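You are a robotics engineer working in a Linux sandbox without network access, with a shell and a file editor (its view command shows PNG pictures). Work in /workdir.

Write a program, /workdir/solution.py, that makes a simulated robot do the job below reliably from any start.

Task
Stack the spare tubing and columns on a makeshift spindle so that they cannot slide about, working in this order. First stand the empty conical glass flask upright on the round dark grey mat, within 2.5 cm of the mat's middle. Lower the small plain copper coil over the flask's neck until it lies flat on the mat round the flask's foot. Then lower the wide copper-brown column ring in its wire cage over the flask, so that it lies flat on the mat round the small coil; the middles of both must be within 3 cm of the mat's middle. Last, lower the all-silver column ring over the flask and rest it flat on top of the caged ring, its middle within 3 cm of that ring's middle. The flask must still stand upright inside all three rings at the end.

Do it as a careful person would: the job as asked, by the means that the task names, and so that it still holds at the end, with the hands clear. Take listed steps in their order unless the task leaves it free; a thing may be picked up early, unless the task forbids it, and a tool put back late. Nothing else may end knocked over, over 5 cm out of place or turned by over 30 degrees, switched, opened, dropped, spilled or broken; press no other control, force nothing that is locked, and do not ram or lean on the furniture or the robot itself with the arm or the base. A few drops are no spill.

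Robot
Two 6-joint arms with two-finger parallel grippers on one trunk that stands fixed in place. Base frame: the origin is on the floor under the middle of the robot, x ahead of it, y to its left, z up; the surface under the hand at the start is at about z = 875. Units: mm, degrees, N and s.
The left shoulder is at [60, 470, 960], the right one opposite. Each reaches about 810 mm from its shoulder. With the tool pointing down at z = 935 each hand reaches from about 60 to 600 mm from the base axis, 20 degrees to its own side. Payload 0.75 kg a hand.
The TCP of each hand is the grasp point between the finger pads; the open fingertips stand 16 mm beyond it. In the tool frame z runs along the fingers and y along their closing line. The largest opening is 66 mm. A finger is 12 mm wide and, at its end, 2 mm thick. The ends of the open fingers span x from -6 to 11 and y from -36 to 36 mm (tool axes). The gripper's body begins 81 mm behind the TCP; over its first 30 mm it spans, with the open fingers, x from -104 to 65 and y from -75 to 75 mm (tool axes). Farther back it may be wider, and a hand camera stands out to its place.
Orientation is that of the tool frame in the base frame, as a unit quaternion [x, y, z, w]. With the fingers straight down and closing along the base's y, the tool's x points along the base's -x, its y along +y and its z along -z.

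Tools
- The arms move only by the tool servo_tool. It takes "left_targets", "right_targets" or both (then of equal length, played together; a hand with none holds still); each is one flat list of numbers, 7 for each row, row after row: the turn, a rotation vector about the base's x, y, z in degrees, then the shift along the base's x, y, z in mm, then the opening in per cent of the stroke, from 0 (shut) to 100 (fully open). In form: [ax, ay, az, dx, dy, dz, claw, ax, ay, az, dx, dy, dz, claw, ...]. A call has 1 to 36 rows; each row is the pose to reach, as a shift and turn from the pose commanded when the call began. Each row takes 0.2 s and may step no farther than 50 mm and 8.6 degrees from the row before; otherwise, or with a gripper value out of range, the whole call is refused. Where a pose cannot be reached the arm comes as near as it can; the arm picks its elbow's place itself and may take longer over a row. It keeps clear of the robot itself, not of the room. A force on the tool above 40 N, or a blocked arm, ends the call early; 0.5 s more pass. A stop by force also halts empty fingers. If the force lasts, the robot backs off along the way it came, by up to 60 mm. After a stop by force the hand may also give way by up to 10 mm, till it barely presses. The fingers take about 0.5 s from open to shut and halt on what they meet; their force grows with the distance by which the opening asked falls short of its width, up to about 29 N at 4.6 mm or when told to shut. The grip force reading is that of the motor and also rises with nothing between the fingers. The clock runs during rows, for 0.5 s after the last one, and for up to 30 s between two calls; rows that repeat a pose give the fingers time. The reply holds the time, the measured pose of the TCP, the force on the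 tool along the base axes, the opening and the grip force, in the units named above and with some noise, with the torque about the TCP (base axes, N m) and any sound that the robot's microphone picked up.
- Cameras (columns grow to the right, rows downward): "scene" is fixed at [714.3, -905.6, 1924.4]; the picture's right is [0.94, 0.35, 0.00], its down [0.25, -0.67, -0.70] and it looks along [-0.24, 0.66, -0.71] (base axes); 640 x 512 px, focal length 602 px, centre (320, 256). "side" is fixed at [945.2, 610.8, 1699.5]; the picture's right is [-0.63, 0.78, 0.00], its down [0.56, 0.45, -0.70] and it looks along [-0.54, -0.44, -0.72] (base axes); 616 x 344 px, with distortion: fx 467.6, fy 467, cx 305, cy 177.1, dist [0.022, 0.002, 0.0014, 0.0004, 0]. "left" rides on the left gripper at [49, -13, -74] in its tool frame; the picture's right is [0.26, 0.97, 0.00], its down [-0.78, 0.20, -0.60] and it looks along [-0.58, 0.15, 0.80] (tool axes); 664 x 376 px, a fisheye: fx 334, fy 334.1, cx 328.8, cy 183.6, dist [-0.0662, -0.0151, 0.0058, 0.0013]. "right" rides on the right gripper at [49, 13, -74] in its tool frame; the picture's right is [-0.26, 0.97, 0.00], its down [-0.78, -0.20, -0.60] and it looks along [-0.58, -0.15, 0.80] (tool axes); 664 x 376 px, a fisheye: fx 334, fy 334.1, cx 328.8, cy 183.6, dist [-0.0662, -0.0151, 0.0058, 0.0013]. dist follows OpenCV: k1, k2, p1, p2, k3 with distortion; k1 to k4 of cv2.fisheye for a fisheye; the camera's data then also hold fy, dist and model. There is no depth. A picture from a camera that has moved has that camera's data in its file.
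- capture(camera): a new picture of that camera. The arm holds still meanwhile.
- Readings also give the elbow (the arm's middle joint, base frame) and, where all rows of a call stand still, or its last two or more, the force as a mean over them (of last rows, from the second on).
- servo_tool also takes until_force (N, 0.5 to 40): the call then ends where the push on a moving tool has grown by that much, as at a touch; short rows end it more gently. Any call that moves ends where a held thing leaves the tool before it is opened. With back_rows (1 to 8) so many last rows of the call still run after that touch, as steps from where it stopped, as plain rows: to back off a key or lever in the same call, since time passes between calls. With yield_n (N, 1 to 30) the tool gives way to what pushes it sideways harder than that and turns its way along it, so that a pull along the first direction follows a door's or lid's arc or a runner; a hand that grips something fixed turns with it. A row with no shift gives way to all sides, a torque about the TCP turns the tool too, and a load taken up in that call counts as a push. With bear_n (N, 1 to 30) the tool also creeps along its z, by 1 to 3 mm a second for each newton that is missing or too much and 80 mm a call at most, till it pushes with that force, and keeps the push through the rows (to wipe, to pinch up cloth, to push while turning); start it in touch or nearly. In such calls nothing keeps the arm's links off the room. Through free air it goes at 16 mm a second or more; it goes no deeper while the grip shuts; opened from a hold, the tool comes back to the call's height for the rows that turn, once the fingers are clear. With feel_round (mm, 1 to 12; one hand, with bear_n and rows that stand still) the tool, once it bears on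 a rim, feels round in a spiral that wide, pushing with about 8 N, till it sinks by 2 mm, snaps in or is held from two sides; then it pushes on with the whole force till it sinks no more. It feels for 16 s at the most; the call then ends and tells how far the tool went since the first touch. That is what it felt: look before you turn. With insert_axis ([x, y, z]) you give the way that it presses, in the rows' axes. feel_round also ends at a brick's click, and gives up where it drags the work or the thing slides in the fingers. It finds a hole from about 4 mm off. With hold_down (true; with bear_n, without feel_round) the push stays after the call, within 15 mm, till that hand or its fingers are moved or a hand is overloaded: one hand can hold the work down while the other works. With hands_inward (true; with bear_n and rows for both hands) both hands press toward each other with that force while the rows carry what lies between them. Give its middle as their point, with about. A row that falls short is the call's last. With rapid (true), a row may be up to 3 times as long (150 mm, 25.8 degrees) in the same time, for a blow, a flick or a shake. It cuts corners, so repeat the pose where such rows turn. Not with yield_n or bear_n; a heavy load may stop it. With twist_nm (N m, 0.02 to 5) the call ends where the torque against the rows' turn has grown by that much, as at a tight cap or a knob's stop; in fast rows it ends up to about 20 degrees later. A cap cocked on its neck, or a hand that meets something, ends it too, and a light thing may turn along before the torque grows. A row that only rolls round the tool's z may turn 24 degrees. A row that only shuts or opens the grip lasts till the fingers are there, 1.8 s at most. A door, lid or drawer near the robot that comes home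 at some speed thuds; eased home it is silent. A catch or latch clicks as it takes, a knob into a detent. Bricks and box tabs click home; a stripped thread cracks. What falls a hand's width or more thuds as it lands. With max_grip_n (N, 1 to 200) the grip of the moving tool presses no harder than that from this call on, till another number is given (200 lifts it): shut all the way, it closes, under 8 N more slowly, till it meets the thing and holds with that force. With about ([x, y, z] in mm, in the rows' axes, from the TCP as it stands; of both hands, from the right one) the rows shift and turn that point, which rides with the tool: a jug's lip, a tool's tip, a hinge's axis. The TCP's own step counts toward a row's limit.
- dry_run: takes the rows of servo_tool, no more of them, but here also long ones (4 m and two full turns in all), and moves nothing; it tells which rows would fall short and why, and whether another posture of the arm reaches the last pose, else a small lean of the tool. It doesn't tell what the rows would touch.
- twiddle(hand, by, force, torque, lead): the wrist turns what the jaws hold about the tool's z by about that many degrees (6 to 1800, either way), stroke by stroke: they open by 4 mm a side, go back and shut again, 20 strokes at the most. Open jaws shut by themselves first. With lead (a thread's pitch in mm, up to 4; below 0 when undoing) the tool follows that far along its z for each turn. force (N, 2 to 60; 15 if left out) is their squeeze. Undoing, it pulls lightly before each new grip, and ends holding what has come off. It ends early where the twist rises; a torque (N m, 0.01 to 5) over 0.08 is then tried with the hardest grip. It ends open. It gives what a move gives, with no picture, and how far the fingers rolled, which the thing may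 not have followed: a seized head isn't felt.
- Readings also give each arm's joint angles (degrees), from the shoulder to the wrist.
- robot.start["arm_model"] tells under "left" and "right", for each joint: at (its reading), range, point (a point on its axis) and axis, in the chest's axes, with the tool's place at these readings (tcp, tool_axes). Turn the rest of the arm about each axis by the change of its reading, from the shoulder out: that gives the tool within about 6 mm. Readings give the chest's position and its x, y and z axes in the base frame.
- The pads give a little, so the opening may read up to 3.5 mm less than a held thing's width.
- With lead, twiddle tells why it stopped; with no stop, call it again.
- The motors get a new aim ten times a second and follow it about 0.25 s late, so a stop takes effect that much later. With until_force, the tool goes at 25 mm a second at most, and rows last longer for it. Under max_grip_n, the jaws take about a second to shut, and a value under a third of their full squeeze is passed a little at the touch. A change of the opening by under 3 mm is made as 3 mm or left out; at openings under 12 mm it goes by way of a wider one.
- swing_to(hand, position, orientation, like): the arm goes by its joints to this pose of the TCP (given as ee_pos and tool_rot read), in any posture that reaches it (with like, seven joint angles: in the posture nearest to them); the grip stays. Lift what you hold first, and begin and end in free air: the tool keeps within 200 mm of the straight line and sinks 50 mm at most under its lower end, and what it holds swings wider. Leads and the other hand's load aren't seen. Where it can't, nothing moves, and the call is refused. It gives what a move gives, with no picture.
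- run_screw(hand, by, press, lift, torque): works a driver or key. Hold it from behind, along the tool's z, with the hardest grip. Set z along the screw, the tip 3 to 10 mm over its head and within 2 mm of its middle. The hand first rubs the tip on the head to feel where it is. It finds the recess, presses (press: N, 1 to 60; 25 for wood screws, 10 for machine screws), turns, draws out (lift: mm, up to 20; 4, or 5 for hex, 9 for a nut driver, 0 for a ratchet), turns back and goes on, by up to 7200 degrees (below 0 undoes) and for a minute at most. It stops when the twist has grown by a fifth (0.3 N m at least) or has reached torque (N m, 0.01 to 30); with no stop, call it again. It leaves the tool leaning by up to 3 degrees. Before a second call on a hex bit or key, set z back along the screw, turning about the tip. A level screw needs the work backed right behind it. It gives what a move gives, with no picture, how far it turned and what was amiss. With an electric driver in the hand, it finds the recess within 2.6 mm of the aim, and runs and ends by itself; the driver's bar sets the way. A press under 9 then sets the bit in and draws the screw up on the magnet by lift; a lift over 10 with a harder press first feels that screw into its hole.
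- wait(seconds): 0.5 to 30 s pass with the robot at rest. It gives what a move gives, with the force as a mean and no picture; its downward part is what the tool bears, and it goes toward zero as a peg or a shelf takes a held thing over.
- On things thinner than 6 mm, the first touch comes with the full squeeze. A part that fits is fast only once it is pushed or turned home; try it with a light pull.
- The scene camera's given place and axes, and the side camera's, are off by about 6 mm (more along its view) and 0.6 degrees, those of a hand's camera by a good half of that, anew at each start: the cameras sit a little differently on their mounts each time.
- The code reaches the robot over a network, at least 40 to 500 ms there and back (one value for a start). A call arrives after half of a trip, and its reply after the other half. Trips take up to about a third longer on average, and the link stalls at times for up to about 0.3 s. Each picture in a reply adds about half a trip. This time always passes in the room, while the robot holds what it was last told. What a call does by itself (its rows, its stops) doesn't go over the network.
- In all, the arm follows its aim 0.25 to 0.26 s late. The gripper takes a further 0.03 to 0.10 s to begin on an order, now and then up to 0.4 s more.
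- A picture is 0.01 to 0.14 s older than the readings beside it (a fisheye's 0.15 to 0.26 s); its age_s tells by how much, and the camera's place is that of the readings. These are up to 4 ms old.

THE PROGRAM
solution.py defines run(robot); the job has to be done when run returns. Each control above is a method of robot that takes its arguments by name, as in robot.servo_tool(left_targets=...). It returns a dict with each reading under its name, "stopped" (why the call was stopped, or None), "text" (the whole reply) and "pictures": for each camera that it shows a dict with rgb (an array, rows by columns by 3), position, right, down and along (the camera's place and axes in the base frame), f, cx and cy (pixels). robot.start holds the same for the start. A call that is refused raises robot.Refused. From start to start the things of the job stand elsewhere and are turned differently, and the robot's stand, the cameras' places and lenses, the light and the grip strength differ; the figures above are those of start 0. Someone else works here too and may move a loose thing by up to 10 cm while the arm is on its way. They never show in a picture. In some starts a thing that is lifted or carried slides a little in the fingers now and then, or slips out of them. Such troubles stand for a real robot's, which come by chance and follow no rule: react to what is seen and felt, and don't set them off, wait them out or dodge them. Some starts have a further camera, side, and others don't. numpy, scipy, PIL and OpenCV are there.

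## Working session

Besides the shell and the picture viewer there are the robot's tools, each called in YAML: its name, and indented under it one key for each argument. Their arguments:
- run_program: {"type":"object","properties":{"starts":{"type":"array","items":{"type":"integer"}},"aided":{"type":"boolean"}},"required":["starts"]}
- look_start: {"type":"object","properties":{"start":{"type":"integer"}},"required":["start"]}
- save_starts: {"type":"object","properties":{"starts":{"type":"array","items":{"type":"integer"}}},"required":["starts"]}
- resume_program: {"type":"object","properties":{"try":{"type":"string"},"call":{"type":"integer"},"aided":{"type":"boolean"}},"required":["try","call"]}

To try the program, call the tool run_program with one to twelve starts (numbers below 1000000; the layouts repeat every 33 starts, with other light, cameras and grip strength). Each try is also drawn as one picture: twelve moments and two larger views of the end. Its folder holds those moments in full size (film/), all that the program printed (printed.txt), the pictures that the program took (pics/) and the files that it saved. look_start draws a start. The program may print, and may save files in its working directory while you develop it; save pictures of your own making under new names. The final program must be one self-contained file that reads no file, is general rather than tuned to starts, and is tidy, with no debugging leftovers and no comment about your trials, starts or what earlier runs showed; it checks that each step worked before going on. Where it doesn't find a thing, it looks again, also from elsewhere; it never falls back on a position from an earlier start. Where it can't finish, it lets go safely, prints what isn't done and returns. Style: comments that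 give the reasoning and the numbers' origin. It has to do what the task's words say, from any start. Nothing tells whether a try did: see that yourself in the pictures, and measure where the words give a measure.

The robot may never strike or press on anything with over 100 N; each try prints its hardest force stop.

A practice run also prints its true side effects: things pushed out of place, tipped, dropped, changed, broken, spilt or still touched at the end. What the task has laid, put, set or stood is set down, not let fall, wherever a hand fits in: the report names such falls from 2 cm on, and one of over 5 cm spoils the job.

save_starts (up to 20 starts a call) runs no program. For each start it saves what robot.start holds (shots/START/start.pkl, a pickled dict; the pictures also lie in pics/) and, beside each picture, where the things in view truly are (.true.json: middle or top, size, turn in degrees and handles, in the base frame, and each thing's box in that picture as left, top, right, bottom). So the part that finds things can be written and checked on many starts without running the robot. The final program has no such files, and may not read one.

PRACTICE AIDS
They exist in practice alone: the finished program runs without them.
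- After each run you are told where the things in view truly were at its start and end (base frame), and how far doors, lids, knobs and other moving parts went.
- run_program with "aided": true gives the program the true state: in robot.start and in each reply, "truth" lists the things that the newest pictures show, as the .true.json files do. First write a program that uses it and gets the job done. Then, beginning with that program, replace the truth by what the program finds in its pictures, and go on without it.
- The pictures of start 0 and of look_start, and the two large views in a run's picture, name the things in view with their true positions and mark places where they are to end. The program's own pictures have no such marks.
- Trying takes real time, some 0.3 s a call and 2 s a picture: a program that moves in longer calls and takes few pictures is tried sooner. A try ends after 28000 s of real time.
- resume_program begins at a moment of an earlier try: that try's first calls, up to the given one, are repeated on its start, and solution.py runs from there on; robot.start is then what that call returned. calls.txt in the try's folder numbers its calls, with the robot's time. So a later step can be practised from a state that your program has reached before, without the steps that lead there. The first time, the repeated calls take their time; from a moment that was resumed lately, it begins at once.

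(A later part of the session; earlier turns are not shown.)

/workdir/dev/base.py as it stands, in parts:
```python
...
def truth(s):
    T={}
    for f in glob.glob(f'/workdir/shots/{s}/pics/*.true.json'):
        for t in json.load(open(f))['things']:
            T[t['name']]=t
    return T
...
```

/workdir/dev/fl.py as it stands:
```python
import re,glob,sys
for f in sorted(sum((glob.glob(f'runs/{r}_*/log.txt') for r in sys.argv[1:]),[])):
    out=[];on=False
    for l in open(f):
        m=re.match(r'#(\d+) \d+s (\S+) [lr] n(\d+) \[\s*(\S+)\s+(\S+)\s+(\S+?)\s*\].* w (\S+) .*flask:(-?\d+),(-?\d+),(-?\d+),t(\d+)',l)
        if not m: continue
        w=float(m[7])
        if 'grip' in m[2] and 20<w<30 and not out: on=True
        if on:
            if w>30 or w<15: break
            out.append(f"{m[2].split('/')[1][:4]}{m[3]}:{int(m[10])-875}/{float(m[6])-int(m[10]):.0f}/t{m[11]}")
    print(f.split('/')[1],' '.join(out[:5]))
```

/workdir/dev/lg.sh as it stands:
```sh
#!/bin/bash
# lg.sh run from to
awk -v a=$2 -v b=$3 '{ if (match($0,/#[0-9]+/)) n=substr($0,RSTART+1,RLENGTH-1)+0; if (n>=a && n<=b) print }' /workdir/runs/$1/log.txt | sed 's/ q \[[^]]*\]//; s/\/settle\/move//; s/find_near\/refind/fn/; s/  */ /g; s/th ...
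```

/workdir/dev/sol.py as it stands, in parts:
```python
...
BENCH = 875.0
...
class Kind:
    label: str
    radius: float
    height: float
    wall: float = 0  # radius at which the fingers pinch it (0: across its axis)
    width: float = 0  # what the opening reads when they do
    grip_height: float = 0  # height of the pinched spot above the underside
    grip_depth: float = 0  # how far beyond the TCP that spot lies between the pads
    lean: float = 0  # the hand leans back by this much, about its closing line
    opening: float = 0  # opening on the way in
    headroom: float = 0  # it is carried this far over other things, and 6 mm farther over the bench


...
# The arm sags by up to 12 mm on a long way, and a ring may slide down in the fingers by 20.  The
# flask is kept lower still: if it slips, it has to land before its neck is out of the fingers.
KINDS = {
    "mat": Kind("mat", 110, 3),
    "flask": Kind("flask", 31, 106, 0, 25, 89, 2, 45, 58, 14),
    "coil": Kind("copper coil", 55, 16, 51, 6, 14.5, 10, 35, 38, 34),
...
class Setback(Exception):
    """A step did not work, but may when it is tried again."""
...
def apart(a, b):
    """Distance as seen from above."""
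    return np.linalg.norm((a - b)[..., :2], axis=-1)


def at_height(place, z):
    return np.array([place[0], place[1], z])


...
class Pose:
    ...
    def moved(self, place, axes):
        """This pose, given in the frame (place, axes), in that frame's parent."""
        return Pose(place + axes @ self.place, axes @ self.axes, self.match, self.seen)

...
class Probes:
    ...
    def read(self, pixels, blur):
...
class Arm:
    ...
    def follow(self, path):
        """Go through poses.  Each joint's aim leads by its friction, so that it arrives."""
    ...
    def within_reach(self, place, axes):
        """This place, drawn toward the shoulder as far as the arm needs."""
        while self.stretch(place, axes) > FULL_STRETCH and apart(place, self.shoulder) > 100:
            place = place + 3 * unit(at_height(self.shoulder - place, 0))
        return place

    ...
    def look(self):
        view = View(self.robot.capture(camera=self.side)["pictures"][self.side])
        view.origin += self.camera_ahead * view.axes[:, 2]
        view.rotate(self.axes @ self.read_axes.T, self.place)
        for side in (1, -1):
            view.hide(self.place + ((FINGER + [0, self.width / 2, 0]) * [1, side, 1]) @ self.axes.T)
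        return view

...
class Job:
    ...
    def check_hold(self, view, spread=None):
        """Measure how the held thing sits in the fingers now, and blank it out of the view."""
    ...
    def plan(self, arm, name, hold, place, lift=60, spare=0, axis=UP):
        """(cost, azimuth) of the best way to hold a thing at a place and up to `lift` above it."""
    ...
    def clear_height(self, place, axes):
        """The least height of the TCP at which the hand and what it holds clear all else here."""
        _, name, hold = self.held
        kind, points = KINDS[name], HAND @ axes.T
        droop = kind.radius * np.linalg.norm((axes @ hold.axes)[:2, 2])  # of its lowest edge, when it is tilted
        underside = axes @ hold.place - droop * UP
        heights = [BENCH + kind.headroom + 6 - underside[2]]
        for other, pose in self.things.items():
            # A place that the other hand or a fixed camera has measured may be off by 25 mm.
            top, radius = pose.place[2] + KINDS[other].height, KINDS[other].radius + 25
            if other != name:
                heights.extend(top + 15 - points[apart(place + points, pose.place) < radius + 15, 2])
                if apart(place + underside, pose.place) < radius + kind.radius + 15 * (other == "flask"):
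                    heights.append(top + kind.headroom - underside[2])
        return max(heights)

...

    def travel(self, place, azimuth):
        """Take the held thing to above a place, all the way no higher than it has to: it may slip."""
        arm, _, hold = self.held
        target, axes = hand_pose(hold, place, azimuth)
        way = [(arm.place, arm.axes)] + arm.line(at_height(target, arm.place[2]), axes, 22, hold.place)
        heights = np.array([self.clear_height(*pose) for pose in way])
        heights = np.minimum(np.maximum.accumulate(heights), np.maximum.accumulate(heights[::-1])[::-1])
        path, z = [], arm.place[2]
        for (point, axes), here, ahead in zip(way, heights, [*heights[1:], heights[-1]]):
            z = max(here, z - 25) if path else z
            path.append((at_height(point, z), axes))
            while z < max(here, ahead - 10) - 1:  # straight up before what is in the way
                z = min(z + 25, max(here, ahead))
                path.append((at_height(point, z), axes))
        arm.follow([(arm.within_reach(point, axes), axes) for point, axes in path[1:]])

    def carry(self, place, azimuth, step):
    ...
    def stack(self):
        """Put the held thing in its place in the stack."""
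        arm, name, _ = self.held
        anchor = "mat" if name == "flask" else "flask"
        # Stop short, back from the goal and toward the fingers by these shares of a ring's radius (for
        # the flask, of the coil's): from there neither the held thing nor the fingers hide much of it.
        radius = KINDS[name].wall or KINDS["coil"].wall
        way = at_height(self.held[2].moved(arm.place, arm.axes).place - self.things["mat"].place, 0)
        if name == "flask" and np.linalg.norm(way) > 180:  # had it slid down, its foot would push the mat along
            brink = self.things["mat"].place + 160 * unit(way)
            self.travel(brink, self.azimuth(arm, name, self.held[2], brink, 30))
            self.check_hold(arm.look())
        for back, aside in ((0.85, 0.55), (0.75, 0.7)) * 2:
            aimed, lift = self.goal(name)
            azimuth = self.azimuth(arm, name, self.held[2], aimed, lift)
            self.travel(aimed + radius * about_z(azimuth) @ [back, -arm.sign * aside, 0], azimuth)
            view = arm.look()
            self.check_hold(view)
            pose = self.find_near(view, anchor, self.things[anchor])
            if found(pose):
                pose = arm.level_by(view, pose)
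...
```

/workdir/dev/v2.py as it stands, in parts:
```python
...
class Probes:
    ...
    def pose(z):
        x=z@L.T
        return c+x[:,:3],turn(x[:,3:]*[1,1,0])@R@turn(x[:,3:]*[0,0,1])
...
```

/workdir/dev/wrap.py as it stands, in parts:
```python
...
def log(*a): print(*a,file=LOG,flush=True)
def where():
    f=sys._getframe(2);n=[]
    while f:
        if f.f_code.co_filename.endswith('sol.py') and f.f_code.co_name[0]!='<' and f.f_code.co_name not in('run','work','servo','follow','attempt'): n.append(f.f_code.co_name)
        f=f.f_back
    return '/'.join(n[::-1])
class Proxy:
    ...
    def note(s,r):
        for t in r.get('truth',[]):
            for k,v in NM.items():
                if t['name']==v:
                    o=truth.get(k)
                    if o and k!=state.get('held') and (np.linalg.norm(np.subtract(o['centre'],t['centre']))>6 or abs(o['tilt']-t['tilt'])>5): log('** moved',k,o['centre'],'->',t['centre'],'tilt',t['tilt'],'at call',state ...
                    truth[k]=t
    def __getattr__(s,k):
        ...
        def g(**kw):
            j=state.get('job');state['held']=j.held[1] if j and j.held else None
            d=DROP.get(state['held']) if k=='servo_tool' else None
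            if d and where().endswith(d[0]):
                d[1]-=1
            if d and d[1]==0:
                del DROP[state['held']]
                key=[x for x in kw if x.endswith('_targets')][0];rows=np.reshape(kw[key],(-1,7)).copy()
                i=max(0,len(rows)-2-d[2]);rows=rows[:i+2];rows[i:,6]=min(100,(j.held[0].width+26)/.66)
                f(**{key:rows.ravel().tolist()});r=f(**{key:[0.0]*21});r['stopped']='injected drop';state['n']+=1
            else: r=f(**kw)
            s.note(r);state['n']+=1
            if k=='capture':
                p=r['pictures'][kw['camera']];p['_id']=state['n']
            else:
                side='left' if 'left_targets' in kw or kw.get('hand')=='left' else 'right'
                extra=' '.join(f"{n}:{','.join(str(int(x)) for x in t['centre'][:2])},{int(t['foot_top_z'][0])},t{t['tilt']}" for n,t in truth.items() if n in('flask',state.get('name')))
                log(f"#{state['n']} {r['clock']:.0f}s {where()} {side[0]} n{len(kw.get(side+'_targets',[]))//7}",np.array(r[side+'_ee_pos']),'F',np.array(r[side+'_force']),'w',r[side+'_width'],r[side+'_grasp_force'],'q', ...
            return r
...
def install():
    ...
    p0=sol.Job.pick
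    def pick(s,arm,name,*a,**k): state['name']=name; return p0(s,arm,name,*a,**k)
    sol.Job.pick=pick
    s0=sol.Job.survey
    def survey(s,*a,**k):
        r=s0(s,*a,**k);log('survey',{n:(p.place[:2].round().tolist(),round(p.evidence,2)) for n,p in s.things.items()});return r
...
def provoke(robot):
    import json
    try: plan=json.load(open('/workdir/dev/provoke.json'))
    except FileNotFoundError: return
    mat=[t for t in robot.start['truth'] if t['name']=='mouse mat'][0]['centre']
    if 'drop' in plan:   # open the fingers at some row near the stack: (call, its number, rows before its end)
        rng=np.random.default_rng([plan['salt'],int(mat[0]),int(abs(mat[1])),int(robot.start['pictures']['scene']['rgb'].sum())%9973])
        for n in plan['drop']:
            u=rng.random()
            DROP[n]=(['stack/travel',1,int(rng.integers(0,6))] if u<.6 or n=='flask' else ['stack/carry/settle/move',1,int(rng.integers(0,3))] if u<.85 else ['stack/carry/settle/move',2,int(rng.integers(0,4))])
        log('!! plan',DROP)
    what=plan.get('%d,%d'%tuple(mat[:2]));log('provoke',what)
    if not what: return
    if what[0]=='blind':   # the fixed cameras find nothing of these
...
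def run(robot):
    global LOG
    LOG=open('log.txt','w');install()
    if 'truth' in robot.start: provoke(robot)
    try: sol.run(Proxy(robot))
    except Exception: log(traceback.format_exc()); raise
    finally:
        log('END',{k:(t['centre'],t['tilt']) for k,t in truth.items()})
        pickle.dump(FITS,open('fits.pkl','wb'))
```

```bash
cd /workdir/dev; python - <<'EOF'
s=open('sol.py').read()
def rep(a,b,n=1):
    global s
    assert s.count(a)==n,(s.count(a),a)
    s=s.replace(a,b)
rep('''and 6 mm farther over the bench''','''and 10 mm farther over the bench''')
rep('''89, 2, 45, 58, 14),''','''89, 2, 45, 58, 8),''')
rep('''# flask is kept lower still: if it slips, it has to land before its neck is out of the fingers.''',
    '''# flask is kept far lower: if it slips, it has to land before its 30 mm of neck are out of the fingers.''')
rep('''heights = [BENCH + kind.headroom + 6 - underside[2]]''','''heights = [BENCH + kind.headroom + 10 - underside[2]]''')
rep('''    def travel(self, place, azimuth):
        """Take the held thing to above a place, all the way no higher than it has to: it may slip."""
''','''    def route(self, place, azimuth):
        """Poses that take the held thing to above a place, all the way no higher than need be: it may slip."""
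''')
rep('''        arm.follow([(arm.within_reach(point, axes), axes) for point, axes in path[1:]])
''','''        return [(arm.within_reach(point, axes), axes) for point, axes in path[1:]]

    def travel(self, place, azimuth):
        arm, name, _ = self.held
        for _ in range(40):
            path = self.route(place, azimuth)
            # Once it has slid down, the flask's foot pushes the mat along, so it is looked at every 40 mm.
            stage = [pose for pose in path if name != "flask" or apart(pose[0], arm.place) < 40]
            arm.follow(stage)
            if len(stage) == len(path):
                return
            self.check_hold(arm.look())
        raise Setback(f"the {arm.side} hand makes no headway")
''')
a=s.index('        way = at_height(self.held[2].moved(arm.place, arm.axes).place - self.things["mat"].place, 0)');b=s.index('        for back, aside in')
s=s[:a]+s[b:]
open('sol.py','w').write(s)
EOF
python -c "import sol"; awk 'length>120' sol.py; sed -n '/def route/,/def carry/p' sol.py
```

```text
    def route(self, place, azimuth):
        """Poses that take the held thing to above a place, all the way no higher than need be: it may slip."""
        arm, _, hold = self.held
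        target, axes = hand_pose(hold, place, azimuth)
        way = [(arm.place, arm.axes)] + arm.line(at_height(target, arm.place[2]), axes, 22, hold.place)
        heights = np.array([self.clear_height(*pose) for pose in way])
        heights = np.minimum(np.maximum.accumulate(heights), np.maximum.accumulate(heights[::-1])[::-1])
        path, z = [], arm.place[2]
        for (point, axes), here, ahead in zip(way, heights, [*heights[1:], heights[-1]]):
            z = max(here, z - 25) if path else z
            path.append((at_height(point, z), axes))
            while z < max(here, ahead - 10) - 1:  # straight up before what is in the way
                z = min(z + 25, max(here, ahead))
                path.append((at_height(point, z), axes))
        return [(arm.within_reach(point, axes), axes) for point, axes in path[1:]]

    def travel(self, place, azimuth):
        arm, name, _ = self.held
        for _ in range(40):
            path = self.route(place, azimuth)
            # Once it has slid down, the flask's foot pushes the mat along, so it is looked at every 40 mm.
            stage = [pose for pose in path if name != "flask" or apart(pose[0], arm.place) < 40]
            arm.follow(stage)
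            if len(stage) == len(path):
                return
            self.check_hold(arm.look())
        raise Setback(f"the {arm.side} hand makes no headway")

    def carry(self, place, azimuth, step):
```

run_program:
  starts: [66,47,50,72,6]
  aided: true

```text
start 66: the program ran to its end; ended at 188 s after 125 calls; force stops 0; side effects: none; picture: runs/023_start66/film.png
truly, at the start (base frame, mm): conical flask middle [512.0, 204.0, 928.0], turned -55.0 degrees; mouse mat middle [442.0, -16.0, 876.0], turned 180.0 degrees; tubing coil middle [324.0, 204.0, 883.0], turned 119.0 degrees; capillary column middle [409.0, 518.0, 892.0], turned 163.0 degrees; packed column middle [437.0, -353.0, 892.0], turned -100.0 degrees; crimping ram middle [630.0, -360.0, 1028.0], slid to -0.0 (shut 0.0, open 45.0); centrifuge tube middle [594.0, 362.0, 938.0], turned -90.0 degrees; sample reader scan key middle [593.0, -618.0, 898.0], slid to -0.0 (shut 0.0, open 2.0); centrifuge tube middle [594.0, 258.0, 938.0], turned -90.0 degrees; centrifuge tube middle [646.0, 362.0, 938.0], turned -90.0 degrees; crimping press lever middle [633.0, -405.0, 1242.0], turned to -0.0 degrees (shut 0.0, open 65.0); tube rack middle [620.0, 310.0, 905.0], turned -90.0 degrees; centrifuge tube middle [646.0, 258.0, 938.0], turned -90.0 degrees; vortex mixer speed dial middle [595.0, 558.0, 911.0], turned to 0.0 degrees (shut 0.0, open 240.0); sample reader middle [665.0, -580.0, 950.0], turned -90.0 degrees; bench cloth middle [377.0, -782.0, 876.0], its own corners [[266.0, -668.0, 876.0], [261.0, -885.0, 877.0], [481.0, -892.0, 876.0], [486.0, -674.0, 877.0]], 100% lying open
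truly, at the end (base frame, mm): conical flask middle [443.0, -23.0, 931.0], turned -97.0 degrees; mouse mat middle [442.0, -16.0, 876.0], turned 180.0 degrees; tubing coil middle [438.0, -18.0, 886.0], turned 52.0 degrees; capillary column middle [436.0, -20.0, 895.0], turned 47.0 degrees; packed column middle [437.0, -20.0, 929.0], turned -18.0 degrees; crimping ram middle [630.0, -360.0, 1028.0], slid to -0.0 (shut 0.0, open 45.0); centrifuge tube middle [594.0, 362.0, 938.0], turned -90.0 degrees; crimping press lever middle [633.0, -405.0, 1242.0], turned to -0.0 degrees (shut 0.0, open 65.0); vortex mixer speed dial middle [595.0, 558.0, 911.0], turned to 0.0 degrees (shut 0.0, open 240.0); sample reader scan key middle [593.0, -618.0, 898.0], slid to -0.0 (shut 0.0, open 2.0); marker pen middle [555.0, 660.0, 884.0], turned -86.0 degrees; centrifuge tube middle [646.0, 362.0, 938.0], turned -90.0 degrees; centrifuge tube middle [594.0, 258.0, 938.0], turned -90.0 degrees; bench cloth middle [377.0, -782.0, 876.0], its own corners [[266.0, -668.0, 876.0], [261.0, -885.0, 877.0], [481.0, -892.0, 876.0], [486.0, -674.0, 877.0]], 100% lying open; sample prep upper drawer middle [440.0, 510.0, 734.0], slid to 0.0 (shut 0.0, open 360.0); tube rack middle [620.0, 310.0, 905.0], turned -90.0 degrees
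truly, parts that move: crimping ram slides from 0 (shut) to 45 (open) mm: -0 at the start, -0 to -0 on the way, -0 at the end; sample reader scan key slides from 0 (shut) to 2 (open) mm: -0 at the start, -0 to -0 on the way, -0 at the end; crimping press lever turns from 0 (shut) to 65 (open) degrees: -0 at the start, -0 to -0 on the way, -0 at the end; vortex mixer speed dial turns from 0 (shut) to 240 (open) degrees: 0 at the start, 0 to 0 on the way, 0 at the end; vortex mixer cup slides from 0 (shut) to 3 (open) mm: -0 at the start, -0 to -0 on the way, -0 at the end; sample prep upper drawer slides from 0 (shut) to 360 (open) mm: 0 at the start, 0 to 0 on the way, 0 at the end; block heater power switch turns from 0 (shut) to 20 (open) degrees: -0 at the start, -0 to -0 on the way, -0 at the end; block heater heat dial turns from 0 (shut) to 270 (open) degrees: 0 at the start, 0 to 0 on the way, 0 at the end
The stack stands.

start 47: the program ran to its end; ended at 198 s after 123 calls; force stops 0; side effects: none; picture: runs/023_start47/film.png
truly, at the start (base frame, mm): conical flask middle [516.0, 150.0, 928.0], turned 17.0 degrees; mouse mat middle [390.0, -50.0, 876.0], turned -90.0 degrees; tubing coil middle [313.0, 126.0, 883.0], turned -7.0 degrees; capillary column middle [370.0, 406.0, 892.0], turned 7.0 degrees; packed column middle [342.0, -287.0, 892.0], turned -82.0 degrees; crimp cap middle [580.0, -130.0, 958.0], turned -90.0 degrees; autosampler vial middle [568.0, -25.0, 896.0], turned -90.0 degrees; crimp cap middle [580.0, -170.0, 958.0], turned -90.0 degrees; headspace vial middle [580.0, -130.0, 918.0], turned -90.0 degrees; centrifuge tube middle [594.0, 208.0, 938.0], turned -90.0 degrees; autosampler vial middle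 [568.0, 41.0, 896.0], turned -90.0 degrees; crimp cap middle [580.0, -210.0, 958.0], turned -90.0 degrees; headspace vial middle [580.0, -170.0, 918.0], turned -90.0 degrees; autosampler vial middle [568.0, 85.0, 896.0], turned -90.0 degrees; centrifuge tube middle [594.0, 312.0, 938.0], turned -90.0 degrees; vial rack middle [590.0, 30.0, 885.0], turned -90.0 degrees
truly, at the end (base frame, mm): conical flask middle [390.0, -50.0, 931.0], turned -23.0 degrees; mouse mat middle [390.0, -50.0, 876.0], turned -90.0 degrees; tubing coil middle [387.0, -47.0, 886.0], turned -2.0 degrees; capillary column middle [385.0, -49.0, 895.0], turned -112.0 degrees; packed column middle [388.0, -46.0, 929.0], turned -31.0 degrees; crimping ram middle [630.0, -410.0, 1028.0], slid to -0.0 (shut 0.0, open 45.0); vortex mixer speed dial middle [595.0, 508.0, 911.0], turned to 0.0 degrees (shut 0.0, open 240.0); marker pen middle [555.0, 610.0, 884.0], turned -86.0 degrees; centrifuge tube middle [594.0, 312.0, 938.0], turned -90.0 degrees; block heater power switch middle [574.0, 670.0, 919.0], turned to -0.0 degrees (shut 0.0, open 20.0); crimp cap middle [580.0, -210.0, 958.0], turned -90.0 degrees; sample reader scan key middle [593.0, -668.0, 898.0], slid to -0.0 (shut 0.0, open 2.0); block heater heat dial middle [564.0, 718.0, 917.0], turned to 0.0 degrees (shut 0.0, open 270.0); centrifuge tube middle [646.0, 312.0, 938.0], turned -90.0 degrees; vortex mixer cup middle [700.0, 480.0, 973.0], slid to -0.0 (shut 0.0, open 3.0); centrifuge tube middle [594.0, 208.0, 938.0], turned -90.0 degrees
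truly, parts that move: crimping ram slides from 0 (shut) to 45 (open) mm: -0 at the start, -0 to -0 on the way, -0 at the end; vortex mixer speed dial turns from 0 (shut) to 240 (open) degrees: 0 at the start, 0 to 0 on the way, 0 at the end; block heater power switch turns from 0 (shut) to 20 (open) degrees: -0 at the start, -0 to -0 on the way, -0 at the end; sample prep upper drawer slides from 0 (shut) to 360 (open) mm: 0 at the start, 0 to 0 on the way, 0 at the end; block heater heat dial turns from 0 (shut) to 270 (open) degrees: 0 at the start, 0 to 0 on the way, 0 at the end; vortex mixer cup slides from 0 (shut) to 3 (open) mm: -0 at the start, -0 to -0 on the way, -0 at the end; sample reader scan key slides from 0 (shut) to 2 (open) mm: -0 at the start, -0 to -0 on the way, -0 at the end; sample prep lower drawer slides from 0 (shut) to 360 (open) mm: 0 at the start, 0 to 0 on the way, 0 at the end
The stack stands.

start 50: the program ran to its end; ended at 233 s after 135 calls; force stops 0; side effects: none; picture: runs/023_start50/film.png
truly, at the start (base frame, mm): conical flask middle [473.0, 179.0, 928.0], turned 160.0 degrees; mouse mat middle [402.0, -51.0, 876.0], turned -90.0 degrees; tubing coil middle [297.0, 190.0, 883.0], turned 3.0 degrees; capillary column middle [336.0, 455.0, 892.0], turned 92.0 degrees; packed column middle [432.0, -420.0, 892.0], turned -140.0 degrees; centrifuge tube middle [594.0, 312.0, 938.0], turned -90.0 degrees; centrifuge tube middle [594.0, 208.0, 938.0], turned -90.0 degrees; crimp cap middle [580.0, -130.0, 958.0], turned -90.0 degrees; autosampler vial middle [568.0, -25.0, 896.0], turned -90.0 degrees; centrifuge tube middle [646.0, 312.0, 938.0], turned -90.0 degrees; tube rack middle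 [620.0, 260.0, 905.0], turned -90.0 degrees; crimp cap middle [580.0, -170.0, 958.0], turned -90.0 degrees; autosampler vial middle [568.0, 41.0, 896.0], turned -90.0 degrees; headspace vial middle [580.0, -130.0, 918.0], turned -90.0 degrees; vortex mixer speed dial middle [595.0, 508.0, 911.0], turned to 0.0 degrees (shut 0.0, open 240.0); centrifuge tube middle [646.0, 208.0, 938.0], turned -90.0 degrees
truly, at the end (base frame, mm): conical flask middle [404.0, -52.0, 931.0], turned 114.0 degrees; mouse mat middle [402.0, -51.0, 876.0], turned -90.0 degrees; tubing coil middle [399.0, -51.0, 886.0], turned -50.0 degrees; capillary column middle [397.0, -51.0, 895.0], turned -46.0 degrees; packed column middle [397.0, -50.0, 929.0], turned -42.0 degrees; crimping ram middle [630.0, -410.0, 1028.0], slid to -0.0 (shut 0.0, open 45.0); crimping press lever middle [633.0, -455.0, 1242.0], turned to -0.0 degrees (shut 0.0, open 65.0); vortex mixer speed dial middle [595.0, 508.0, 911.0], turned to 0.0 degrees (shut 0.0, open 240.0); marker pen middle [555.0, 610.0, 884.0], turned -86.0 degrees; centrifuge tube middle [594.0, 312.0, 938.0], turned -90.0 degrees; block heater power switch middle [574.0, 670.0, 919.0], turned to -0.0 degrees (shut 0.0, open 20.0); sample reader scan key middle [593.0, -668.0, 898.0], slid to -0.0 (shut 0.0, open 2.0); block heater heat dial middle [564.0, 718.0, 917.0], turned to 0.0 degrees (shut 0.0, open 270.0); crimp cap middle [580.0, -210.0, 958.0], turned -90.0 degrees; centrifuge tube middle [646.0, 312.0, 938.0], turned -90.0 degrees; vortex mixer cup middle [700.0, 480.0, 973.0], slid to -0.0 (shut 0.0, open 3.0)
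truly, parts that move: vortex mixer speed dial turns from 0 (shut) to 240 (open) degrees: 0 at the start, 0 to 0 on the way, 0 at the end; crimping ram slides from 0 (shut) to 45 (open) mm: -0 at the start, -0 to -0 on the way, -0 at the end; crimping press lever turns from 0 (shut) to 65 (open) degrees: -0 at the start, -0 to -0 on the way, -0 at the end; sample prep upper drawer slides from 0 (shut) to 360 (open) mm: 0 at the start, 0 to 0 on the way, 0 at the end; block heater power switch turns from 0 (shut) to 20 (open) degrees: -0 at the start, -0 to -0 on the way, -0 at the end; vortex mixer cup slides from 0 (shut) to 3 (open) mm: -0 at the start, -0 to -0 on the way, -0 at the end; sample reader scan key slides from 0 (shut) to 2 (open) mm: -0 at the start, -0 to -0 on the way, -0 at the end; sample prep lower drawer slides from 0 (shut) to 360 (open) mm: 0 at the start, 0 to 0 on the way, 0 at the end
Setback: the right arm was stopped: stopped in row 9 (right hand): the held thing left the tool; the commanded pose is now the measured one
The stack stands.

start 72: the program ran to its end; ended at 325 s after 159 calls; force stops 0; side effects: none; picture: runs/023_start72/film.png
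truly, at the start (base frame, mm): conical flask middle [478.0, 221.0, 928.0], turned 111.0 degrees; mouse mat middle [404.0, -15.0, 876.0], turned -80.0 degrees; tubing coil middle [346.0, 197.0, 883.0], turned 48.0 degrees; capillary column middle [419.0, 396.0, 892.0], turned 21.0 degrees; packed column middle [367.0, -404.0, 892.0], turned -4.0 degrees; centrifuge tube middle [594.0, 208.0, 938.0], turned -90.0 degrees; centrifuge tube middle [594.0, 312.0, 938.0], turned -90.0 degrees; crimp cap middle [580.0, -130.0, 958.0], turned -90.0 degrees; autosampler vial middle [568.0, -25.0, 896.0], turned -90.0 degrees; autosampler vial middle [568.0, 85.0, 896.0], turned -90.0 degrees; crimp cap middle [580.0, -170.0, 958.0], turned -90.0 degrees; tube rack middle [620.0, 260.0, 905.0], turned -90.0 degrees; autosampler vial middle [568.0, 41.0, 896.0], turned -90.0 degrees; centrifuge tube middle [646.0, 208.0, 938.0], turned -90.0 degrees; headspace vial middle [580.0, -130.0, 918.0], turned -90.0 degrees; centrifuge tube middle [646.0, 312.0, 938.0], turned -90.0 degrees
truly, at the end (base frame, mm): conical flask middle [406.0, -12.0, 931.0], turned 50.0 degrees; mouse mat middle [404.0, -15.0, 876.0], turned -80.0 degrees; tubing coil middle [407.0, -7.0, 886.0], turned 2.0 degrees; capillary column middle [402.0, -6.0, 895.0], turned -62.0 degrees; packed column middle [404.0, -5.0, 929.0], turned 121.0 degrees; crimping ram middle [630.0, -410.0, 1028.0], slid to -0.0 (shut 0.0, open 45.0); crimping press lever middle [633.0, -455.0, 1242.0], turned to -0.0 degrees (shut 0.0, open 65.0); vortex mixer speed dial middle [595.0, 508.0, 911.0], turned to 0.0 degrees (shut 0.0, open 240.0); marker pen middle [555.0, 610.0, 884.0], turned -86.0 degrees; centrifuge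 tube middle [594.0, 312.0, 938.0], turned -90.0 degrees; crimp cap middle [580.0, -210.0, 958.0], turned -90.0 degrees; block heater heat dial middle [564.0, 718.0, 917.0], turned to 0.0 degrees (shut 0.0, open 270.0); sample reader scan key middle [593.0, -668.0, 898.0], slid to -0.0 (shut 0.0, open 2.0); centrifuge tube middle [646.0, 312.0, 938.0], turned -90.0 degrees; vortex mixer cup middle [700.0, 480.0, 973.0], slid to -0.0 (shut 0.0, open 3.0); headspace vial middle [580.0, -210.0, 918.0], turned -90.0 degrees
truly, parts that move: crimping ram slides from 0 (shut) to 45 (open) mm: -0 at the start, -0 to -0 on the way, -0 at the end; crimping press lever turns from 0 (shut) to 65 (open) degrees: -0 at the start, -0 to -0 on the way, -0 at the end; vortex mixer speed dial turns from 0 (shut) to 240 (open) degrees: 0 at the start, 0 to 0 on the way, 0 at the end; sample prep upper drawer slides from 0 (shut) to 360 (open) mm: 0 at the start, 0 to 0 on the way, 0 at the end; block heater heat dial turns from 0 (shut) to 270 (open) degrees: 0 at the start, 0 to 0 on the way, 0 at the end; vortex mixer cup slides from 0 (shut) to 3 (open) mm: -0 at the start, -0 to -0 on the way, -0 at the end; sample reader scan key slides from 0 (shut) to 2 (open) mm: -0 at the start, -0 to -0 on the way, -0 at the end; block heater power switch turns from 0 (shut) to 20 (open) degrees: -0 at the start, -0 to -0 on the way, -0 at the end
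Setback: the left arm was stopped: stopped in row 5 (left hand): the held thing left the tool; the commanded pose is now the measured one
Setback: the right arm was stopped: stopped in row 12 (right hand): the held thing left the tool; the commanded pose is now the measured one
The stack stands.

start 6: the program ran to its end; ended at 185 s after 124 calls; force stops 0; side effects: none; picture: runs/023_start6/film.png
truly, at the start (base frame, mm): conical flask middle [478.0, 221.0, 928.0], turned 111.0 degrees; mouse mat middle [404.0, -15.0, 876.0], turned -80.0 degrees; tubing coil middle [346.0, 197.0, 883.0], turned 48.0 degrees; capillary column middle [419.0, 396.0, 892.0], turned 21.0 degrees; packed column middle [367.0, -404.0, 892.0], turned -4.0 degrees; centrifuge tube middle [594.0, 312.0, 938.0], turned -90.0 degrees; centrifuge tube middle [594.0, 208.0, 938.0], turned -90.0 degrees; autosampler vial middle [568.0, -25.0, 896.0], turned -90.0 degrees; crimp cap middle [580.0, -130.0, 958.0], turned -90.0 degrees; autosampler vial middle [568.0, 41.0, 896.0], turned -90.0 degrees; autosampler vial middle [568.0, 85.0, 896.0], turned -90.0 degrees; crimp cap middle [580.0, -170.0, 958.0], turned -90.0 degrees; headspace vial middle [580.0, -130.0, 918.0], turned -90.0 degrees; vial rack middle [590.0, 30.0, 885.0], turned -90.0 degrees; headspace vial middle [580.0, -170.0, 918.0], turned -90.0 degrees; tube rack middle [620.0, 260.0, 905.0], turned -90.0 degrees
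truly, at the end (base frame, mm): conical flask middle [409.0, -12.0, 931.0], turned 51.0 degrees; mouse mat middle [404.0, -15.0, 876.0], turned -80.0 degrees; tubing coil middle [409.0, -6.0, 886.0], turned -2.0 degrees; capillary column middle [409.0, -5.0, 895.0], turned -91.0 degrees; packed column middle [408.0, -5.0, 929.0], turned 108.0 degrees; crimping ram middle [630.0, -410.0, 1028.0], slid to -0.0 (shut 0.0, open 45.0); crimping press lever middle [633.0, -455.0, 1242.0], turned to -0.0 degrees (shut 0.0, open 65.0); vortex mixer speed dial middle [595.0, 508.0, 911.0], turned to 0.0 degrees (shut 0.0, open 240.0); marker pen middle [555.0, 610.0, 884.0], turned -86.0 degrees; centrifuge tube middle [594.0, 312.0, 938.0], turned -90.0 degrees; crimp cap middle [580.0, -210.0, 958.0], turned -90.0 degrees; block heater heat dial middle [564.0, 718.0, 917.0], turned to 0.0 degrees (shut 0.0, open 270.0); sample reader scan key middle [593.0, -668.0, 898.0], slid to -0.0 (shut 0.0, open 2.0); centrifuge tube middle [646.0, 312.0, 938.0], turned -90.0 degrees; vortex mixer cup middle [700.0, 480.0, 973.0], slid to -0.0 (shut 0.0, open 3.0); headspace vial middle [580.0, -210.0, 918.0], turned -90.0 degrees
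truly, parts that move: crimping ram slides from 0 (shut) to 45 (open) mm: -0 at the start, -0 to -0 on the way, -0 at the end; crimping press lever turns from 0 (shut) to 65 (open) degrees: -0 at the start, -0 to -0 on the way, -0 at the end; sample prep upper drawer slides from 0 (shut) to 360 (open) mm: 0 at the start, 0 to 0 on the way, 0 at the end; vortex mixer cup slides from 0 (shut) to 3 (open) mm: -0 at the start, -0 to -0 on the way, -0 at the end; vortex mixer speed dial turns from 0 (shut) to 240 (open) degrees: 0 at the start, 0 to 0 on the way, 0 at the end; block heater power switch turns from 0 (shut) to 20 (open) degrees: -0 at the start, -0 to -0 on the way, -0 at the end; sample prep lower drawer slides from 0 (shut) to 360 (open) mm: 0 at the start, 0 to 0 on the way, 0 at the end; sample reader scan key slides from 0 (shut) to 2 (open) mm: -0 at the start, -0 to -0 on the way, -0 at the end
The stack stands.
```

```bash
cd /workdir; python dev/rs.py 023 | grep -v "low:" | cut -c1-200; sed -i 's/out\[:5\]/out[1:14]/' dev/fl.py; python dev/fl.py 023
```

```text
== 023_start6 ['#124', '185s']
   ** moved cage [419.0, 396.0, 892.0] -> [416.0, 387.0, 893.0] tilt 1 at call 75
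   ** moved silver [367.0, -404.0, 892.0] -> [369.0, -397.0, 895.0] tilt 2 at call 104
   end: flask 6 coil 10 cage 11 silver 1 z [931, 886, 895, 929] tilt [0, 0, 0, 0]
== 023_start47 ['#123', '198s']
   ** moved coil [313.0, 126.0, 883.0] -> [357.0, 141.0, 883.0] tilt 0 at call 39
   ** moved coil [357.0, 141.0, 883.0] -> [377.0, 147.0, 883.0] tilt 0 at call 40
   ** moved coil [377.0, 147.0, 883.0] -> [402.0, 155.0, 883.0] tilt 0 at call 41
   end: flask 0 coil 4 cage 5 silver 4 z [931, 886, 895, 929] tilt [0, 0, 0, 0]
== 023_start50 ['#135', '233s']
   ** moved coil [297.0, 190.0, 883.0] -> [291.0, 191.0, 883.0] tilt 0 at call 49
   ** moved cage [336.0, 455.0, 892.0] -> [338.0, 446.0, 892.0] tilt 0 at call 74
   !! stack/travel the right arm was stopped: stopped in row 9 (right hand): the held thing left the tool; the commanded pose is now the measured one
   ** moved silver [410.0, -367.0, 892.0] -> [409.0, -361.0, 898.0] tilt 4 at call 117
   end: flask 2 coil 3 cage 5 silver 1 z [931, 886, 895, 929] tilt [0, 0, 0, 0]
== 023_start66 ['#125', '188s']
   ** moved coil [324.0, 204.0, 883.0] -> [313.0, 201.0, 883.0] tilt 0 at call 49
   ** moved flask [443.0, -16.0, 931.0] -> [443.0, -23.0, 931.0] tilt 0 at call 62
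   ** moved cage [409.0, 518.0, 892.0] -> [459.0, 524.0, 892.0] tilt 0 at call 69
   ** moved cage [459.0, 524.0, 892.0] -> [487.0, 527.0, 892.0] tilt 0 at call 70
   ** moved cage [487.0, 527.0, 892.0] -> [481.0, 528.0, 892.0] tilt 0 at call 79
   end: flask 7 coil 4 cage 7 silver 1 z [931, 886, 895, 929] tilt [0, 0, 0, 0]
== 023_start72 ['#159', '324s']
   ** moved coil [346.0, 197.0, 883.0] -> [344.0, 203.0, 884.0] tilt 1 at call 51
   !! stack/travel the left arm was stopped: stopped in row 5 (left hand): the held thing left the tool; the commanded pose is now the measured one
   ** moved coil [348.0, 207.0, 883.0] -> [345.0, 213.0, 883.0] tilt 0 at call 73
   ** moved silver [367.0, -404.0, 892.0] -> [366.0, -395.0, 893.0] tilt 1 at call 123
   !! stack/travel the right arm was stopped: stopped in row 12 (right hand): the held thing left the tool; the commanded pose is now the measured one
   end: flask 4 coil 9 cage 9 silver 2 z [931, 886, 895, 929] tilt [0, 0, 0, 0]
023_start47 pick3:8/90/t1 trav4:18/90/t0 trav3:19/89/t0 trav3:19/88/t0 trav3:19/88/t0 trav3:19/88/t1 trav3:21/87/t1 trav3:21/87/t1 set_7:8/86/t1 set_2:5/87/t1 set_2:3/86/t1 set_2:3/86/t1
023_start50 pick3:7/88/t1 trav4:18/89/t2 trav3:20/90/t1 trav3:15/90/t1 trav3:13/91/t2 trav4:13/92/t2 trav3:12/93/t2 trav3:11/94/t3 set_5:10/95/t2 set_2:7/94/t1 set_2:4/95/t2 set_2:3/94/t1 set_2:2/95/t2
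023_start6 pick3:13/87/t1 trav4:19/87/t1 trav3:22/86/t1 trav4:24/86/t1 trav3:20/86/t1 trav3:17/85/t0 trav4:17/85/t1 trav4:20/84/t1 set_7:8/85/t1 set_2:5/85/t1 set_2:3/85/t1 set_2:3/84/t0 set_2:3/84/t0
023_start66 pick3:10/90/t0 trav4:21/90/t0 trav3:18/90/t0 trav3:17/91/t1 trav3:13/92/t1 trav4:16/92/t1 trav4:13/93/t1 trav3:13/93/t1 set_6:12/93/t0 set_2:10/92/t1 set_2:7/92/t0 set_2:3/92/t0 set_2:3/92/t0
023_start72 pick3:12/90/t1 trav4:19/90/t1 trav3:19/89/t1 trav3:24/89/t1 trav3:25/88/t1 trav3:22/88/t1 trav3:17/88/t0 trav4:20/87/t0 trav2:20/88/t1 set_6:7/88/t1 set_2:11/88/t1 set_2:9/88/t2 set_2:6/88/t1
```

```bash
cd /workdir; dev/lg.sh 023_start66 48 68 200; grep -h "moved flask" runs/0{17,18,21,22,23}*/log.txt | grep "931.0\] ->" | head -20
```

```text
#48 66s fetch/pick/move l n2 [280.1 250.2 884.3] F [-0.8 2.3 -8.3] w 38.2 0.1 flask:443,-16,878,t0 coil:324,204,875,t0 
** moved coil [324.0, 204.0, 883.0] -> [313.0, 201.0, 883.0] tilt 0 at call 49
#49 68s fetch/pick/grip l n3 [279.9 249.8 885. ] F [ 0.9 1.3 -2.6] w 6.0 24.3 flask:443,-16,878,t0 coil:313,201,875,t0 
#50 69s fetch/pick/move l n3 [279.2 251.2 897. ] F [ 0.8 1.4 -11.4] w 6.0 24.3 flask:443,-16,878,t0 coil:313,203,887,t1 
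 fit#51 fetch/pick/check_hold coil [307.5 214.2 887.3] d[-10. -2.7 0.4] tilt [ 0.3 -0.2] m 0.51 s 0.43 true-off [-5.5 11.2 0.3] t1
#52 74s stack/travel l n19 [ 423.8 68.9 1014.6] F [-11.5 15.7 -6.1] w 6.0 24.7 flask:443,-16,878,t0 coil:411,18,995,t5 
 fit#53 stack/check_hold coil [ 409.6 23.6 1004.8] d[-0.1 -0.8 -0.2] tilt [0.7 1.7] m 0.46 s 0.43 true-off [-1.4 5.6 3.8] t5
 fit#53 stack/fn flask [439.6 -16.3 884.7] d[-4.7 -5.1 10.6] tilt [-2. 1.8] m 0.46 s 0.57 true-off [-3.4 -0.3 6.7] t0
#54 76s stack/carry l n3 [ 452.9 37.1 1011.3] F [-14.5 18.7 -8.4] w 6.0 24.9 flask:443,-16,878,t0 coil:438,-14,997,t2 
#55 77s stack/carry l n6 [455. 40.4 951.7] F [ 1.5 -4.5 5.8] w 6.0 25.0 flask:443,-16,878,t0 coil:439,-13,936,t3 
 fit#56 stack/check_hold coil [440.6 -4.8 942.6] d[-0.3 0.1 0.6] tilt [-0.2 0.6] m 0.45 s 0.43 true-off [1.6 8.2 3.6] t3
#57 80s stack/set_down/carry l n7 [454.1 41.5 900.8] F [ 2.5 -3.3 4. ] w 5.8 25.1 flask:443,-16,878,t0 coil:438,-13,884,t2 
#58 81s stack/set_down/feel_down/move l n2 [452.9 39.8 895.9] F [-10.8 16.4 -0.8] w 6.0 24.8 flask:443,-16,878,t0 coil:437,-15,878,t3 
#59 82s stack/set_down/feel_down/move l n2 [454.4 38. 894.4] F [-11.7 15.4 1.9] w 6.0 25.6 flask:443,-16,878,t0 coil:438,-16,877,t2 
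#60 83s stack/set_down/feel_down/move l n2 [455.1 37.2 890.5] F [ 7.3 -10.4 5.6] w 6.0 25.3 flask:443,-16,878,t0 coil:438,-18,878,t0 
#61 84s stack/set_down/feel_down/move l n2 [454.9 37.4 890.4] F [ 2.5 -2.6 4.1] w 6.0 25.1 flask:443,-16,878,t0 coil:438,-17,878,t0 
** moved flask [443.0, -16.0, 931.0] -> [443.0, -23.0, 931.0] tilt 0 at call 62
#62 85s stack/let_go/grip l n3 [454.9 38.7 888.8] F [ 2.3 -0.3 4.2] w 16.1 0.7 flask:443,-23,878,t0 coil:438,-18,878,t0 
#63 86s stack/let_go/move l n5 [452.5 37.5 928.6] F [-1.5 1.9 -9.2] w 15.9 0.1 flask:443,-23,878,t0 coil:438,-17,878,t0 
#64 88s stack/let_go/rise/move l n7 [ 454.9 33.6 1060.8] F [-16.1 21.4 -10.1] w 15.9 0.0 flask:443,-23,878,t0 coil:438,-17,878,t0 
#65 90s stack/inspect/look_down/move l n4 [ 442.7 -10.6 1078.2] F [-12.6 25.3 -10.9] w 66.0 0.0 flask:443,-23,878,t0 coil:438,-17,878,t0 
 fit#66 stack/inspect/first_fault/fn flask [443.9 -16.3 876.3] d[ 0.2 -4.7 -5.9] tilt [0.5 0.3] m 0.40 s 1.00 true-off [ 0.9 6.7 -1.7] t0
 fit#66 stack/inspect/first_fault/refind coil [439.9 -13.2 879.5] d[-4.9 4.9 3.1] tilt [0.4 0.2] m 0.46 s 1.00 true-off [1.9 3.8 1.5] t0
 fit#66 stack/inspect/first_fault/fn mat [443.2 -13.4 876.3] d[-1.7 4.8 2.8] tilt [ 1.6 -1.3] m 0.49 s 0.74 true-off [1.2 2.6 1.8] t0
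#67 96s fetch/pick/move l n22 [ 339.6 482.9 1047.7] F [13.8 -4.6 3.3] w 43.9 0.0 flask:443,-23,878,t0 cage:409,518,875,t0 
 fit#68 fetch/pick/sight/fn cage [388.4 514.5 870.1] d[-18.3 2. -4.9] tilt [-0.8 3.6] m 0.41 s 0.71 true-off [-20.6 -3.5 -4.9] t0
** moved cage [409.0, 518.0, 892.0] -> [459.0, 524.0, 892.0] tilt 0 at call 69
** moved flask [378.0, -69.0, 931.0] -> [381.0, -102.0, 931.0] tilt 0 at call 43
** moved flask [382.0, -101.0, 931.0] -> [377.0, -119.0, 931.0] tilt 0 at call 95
** moved flask [443.0, -16.0, 931.0] -> [443.0, -23.0, 931.0] tilt 0 at call 62grep: runs/017*/log.txt: No such file or directory
```

```bash
cd /workdir/dev; python - <<'EOF'
s=open('wrap.py').read()
s=s.replace('''            d=DROP.get(state['held']) if k=='servo_tool' else None
''','''            if state.get('slide') and k=='servo_tool' and state['held']=='flask' and where().endswith('travel') and np.hypot(*np.subtract(truth['flask']['centre'],truth['mat']['centre'])[:2])<state['slide']:
                state['slide']=0;key=[x for x in kw if x.endswith('_targets')][0]
                f(**{key:[0,0,0,0,0,0,(j.held[0].width+7)/.66]*2});r=f(**{key:[0.0]*21});s.note(r);state['n']+=2;log('!! injected slide',truth['flask']['centre'],truth['mat']['centre'])
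            d=DROP.get(state['held']) if k=='servo_tool' else None
''')
s=s.replace('''    if 'drop' in plan: ''','''    state['slide']=plan.get('slide');state['stop']=plan.get('stop')
    if 'drop' in plan: ''')
s=s.replace('''    def pick(s,arm,name,*a,**k): state['name']=name; return p0(s,arm,name,*a,**k)''','''    def pick(s,arm,name,*a,**k):
        state['name']=name
        if name==state.get('stop'): raise SystemExit
        return p0(s,arm,name,*a,**k)''')
s=s.replace('''    except Exception: log(''','''    except SystemExit: pass
    except Exception: log(''')
open('wrap.py','w').write(s)
EOF
echo '{"slide":172,"stop":"coil"}' > provoke.json
```

```text
(no output)
```

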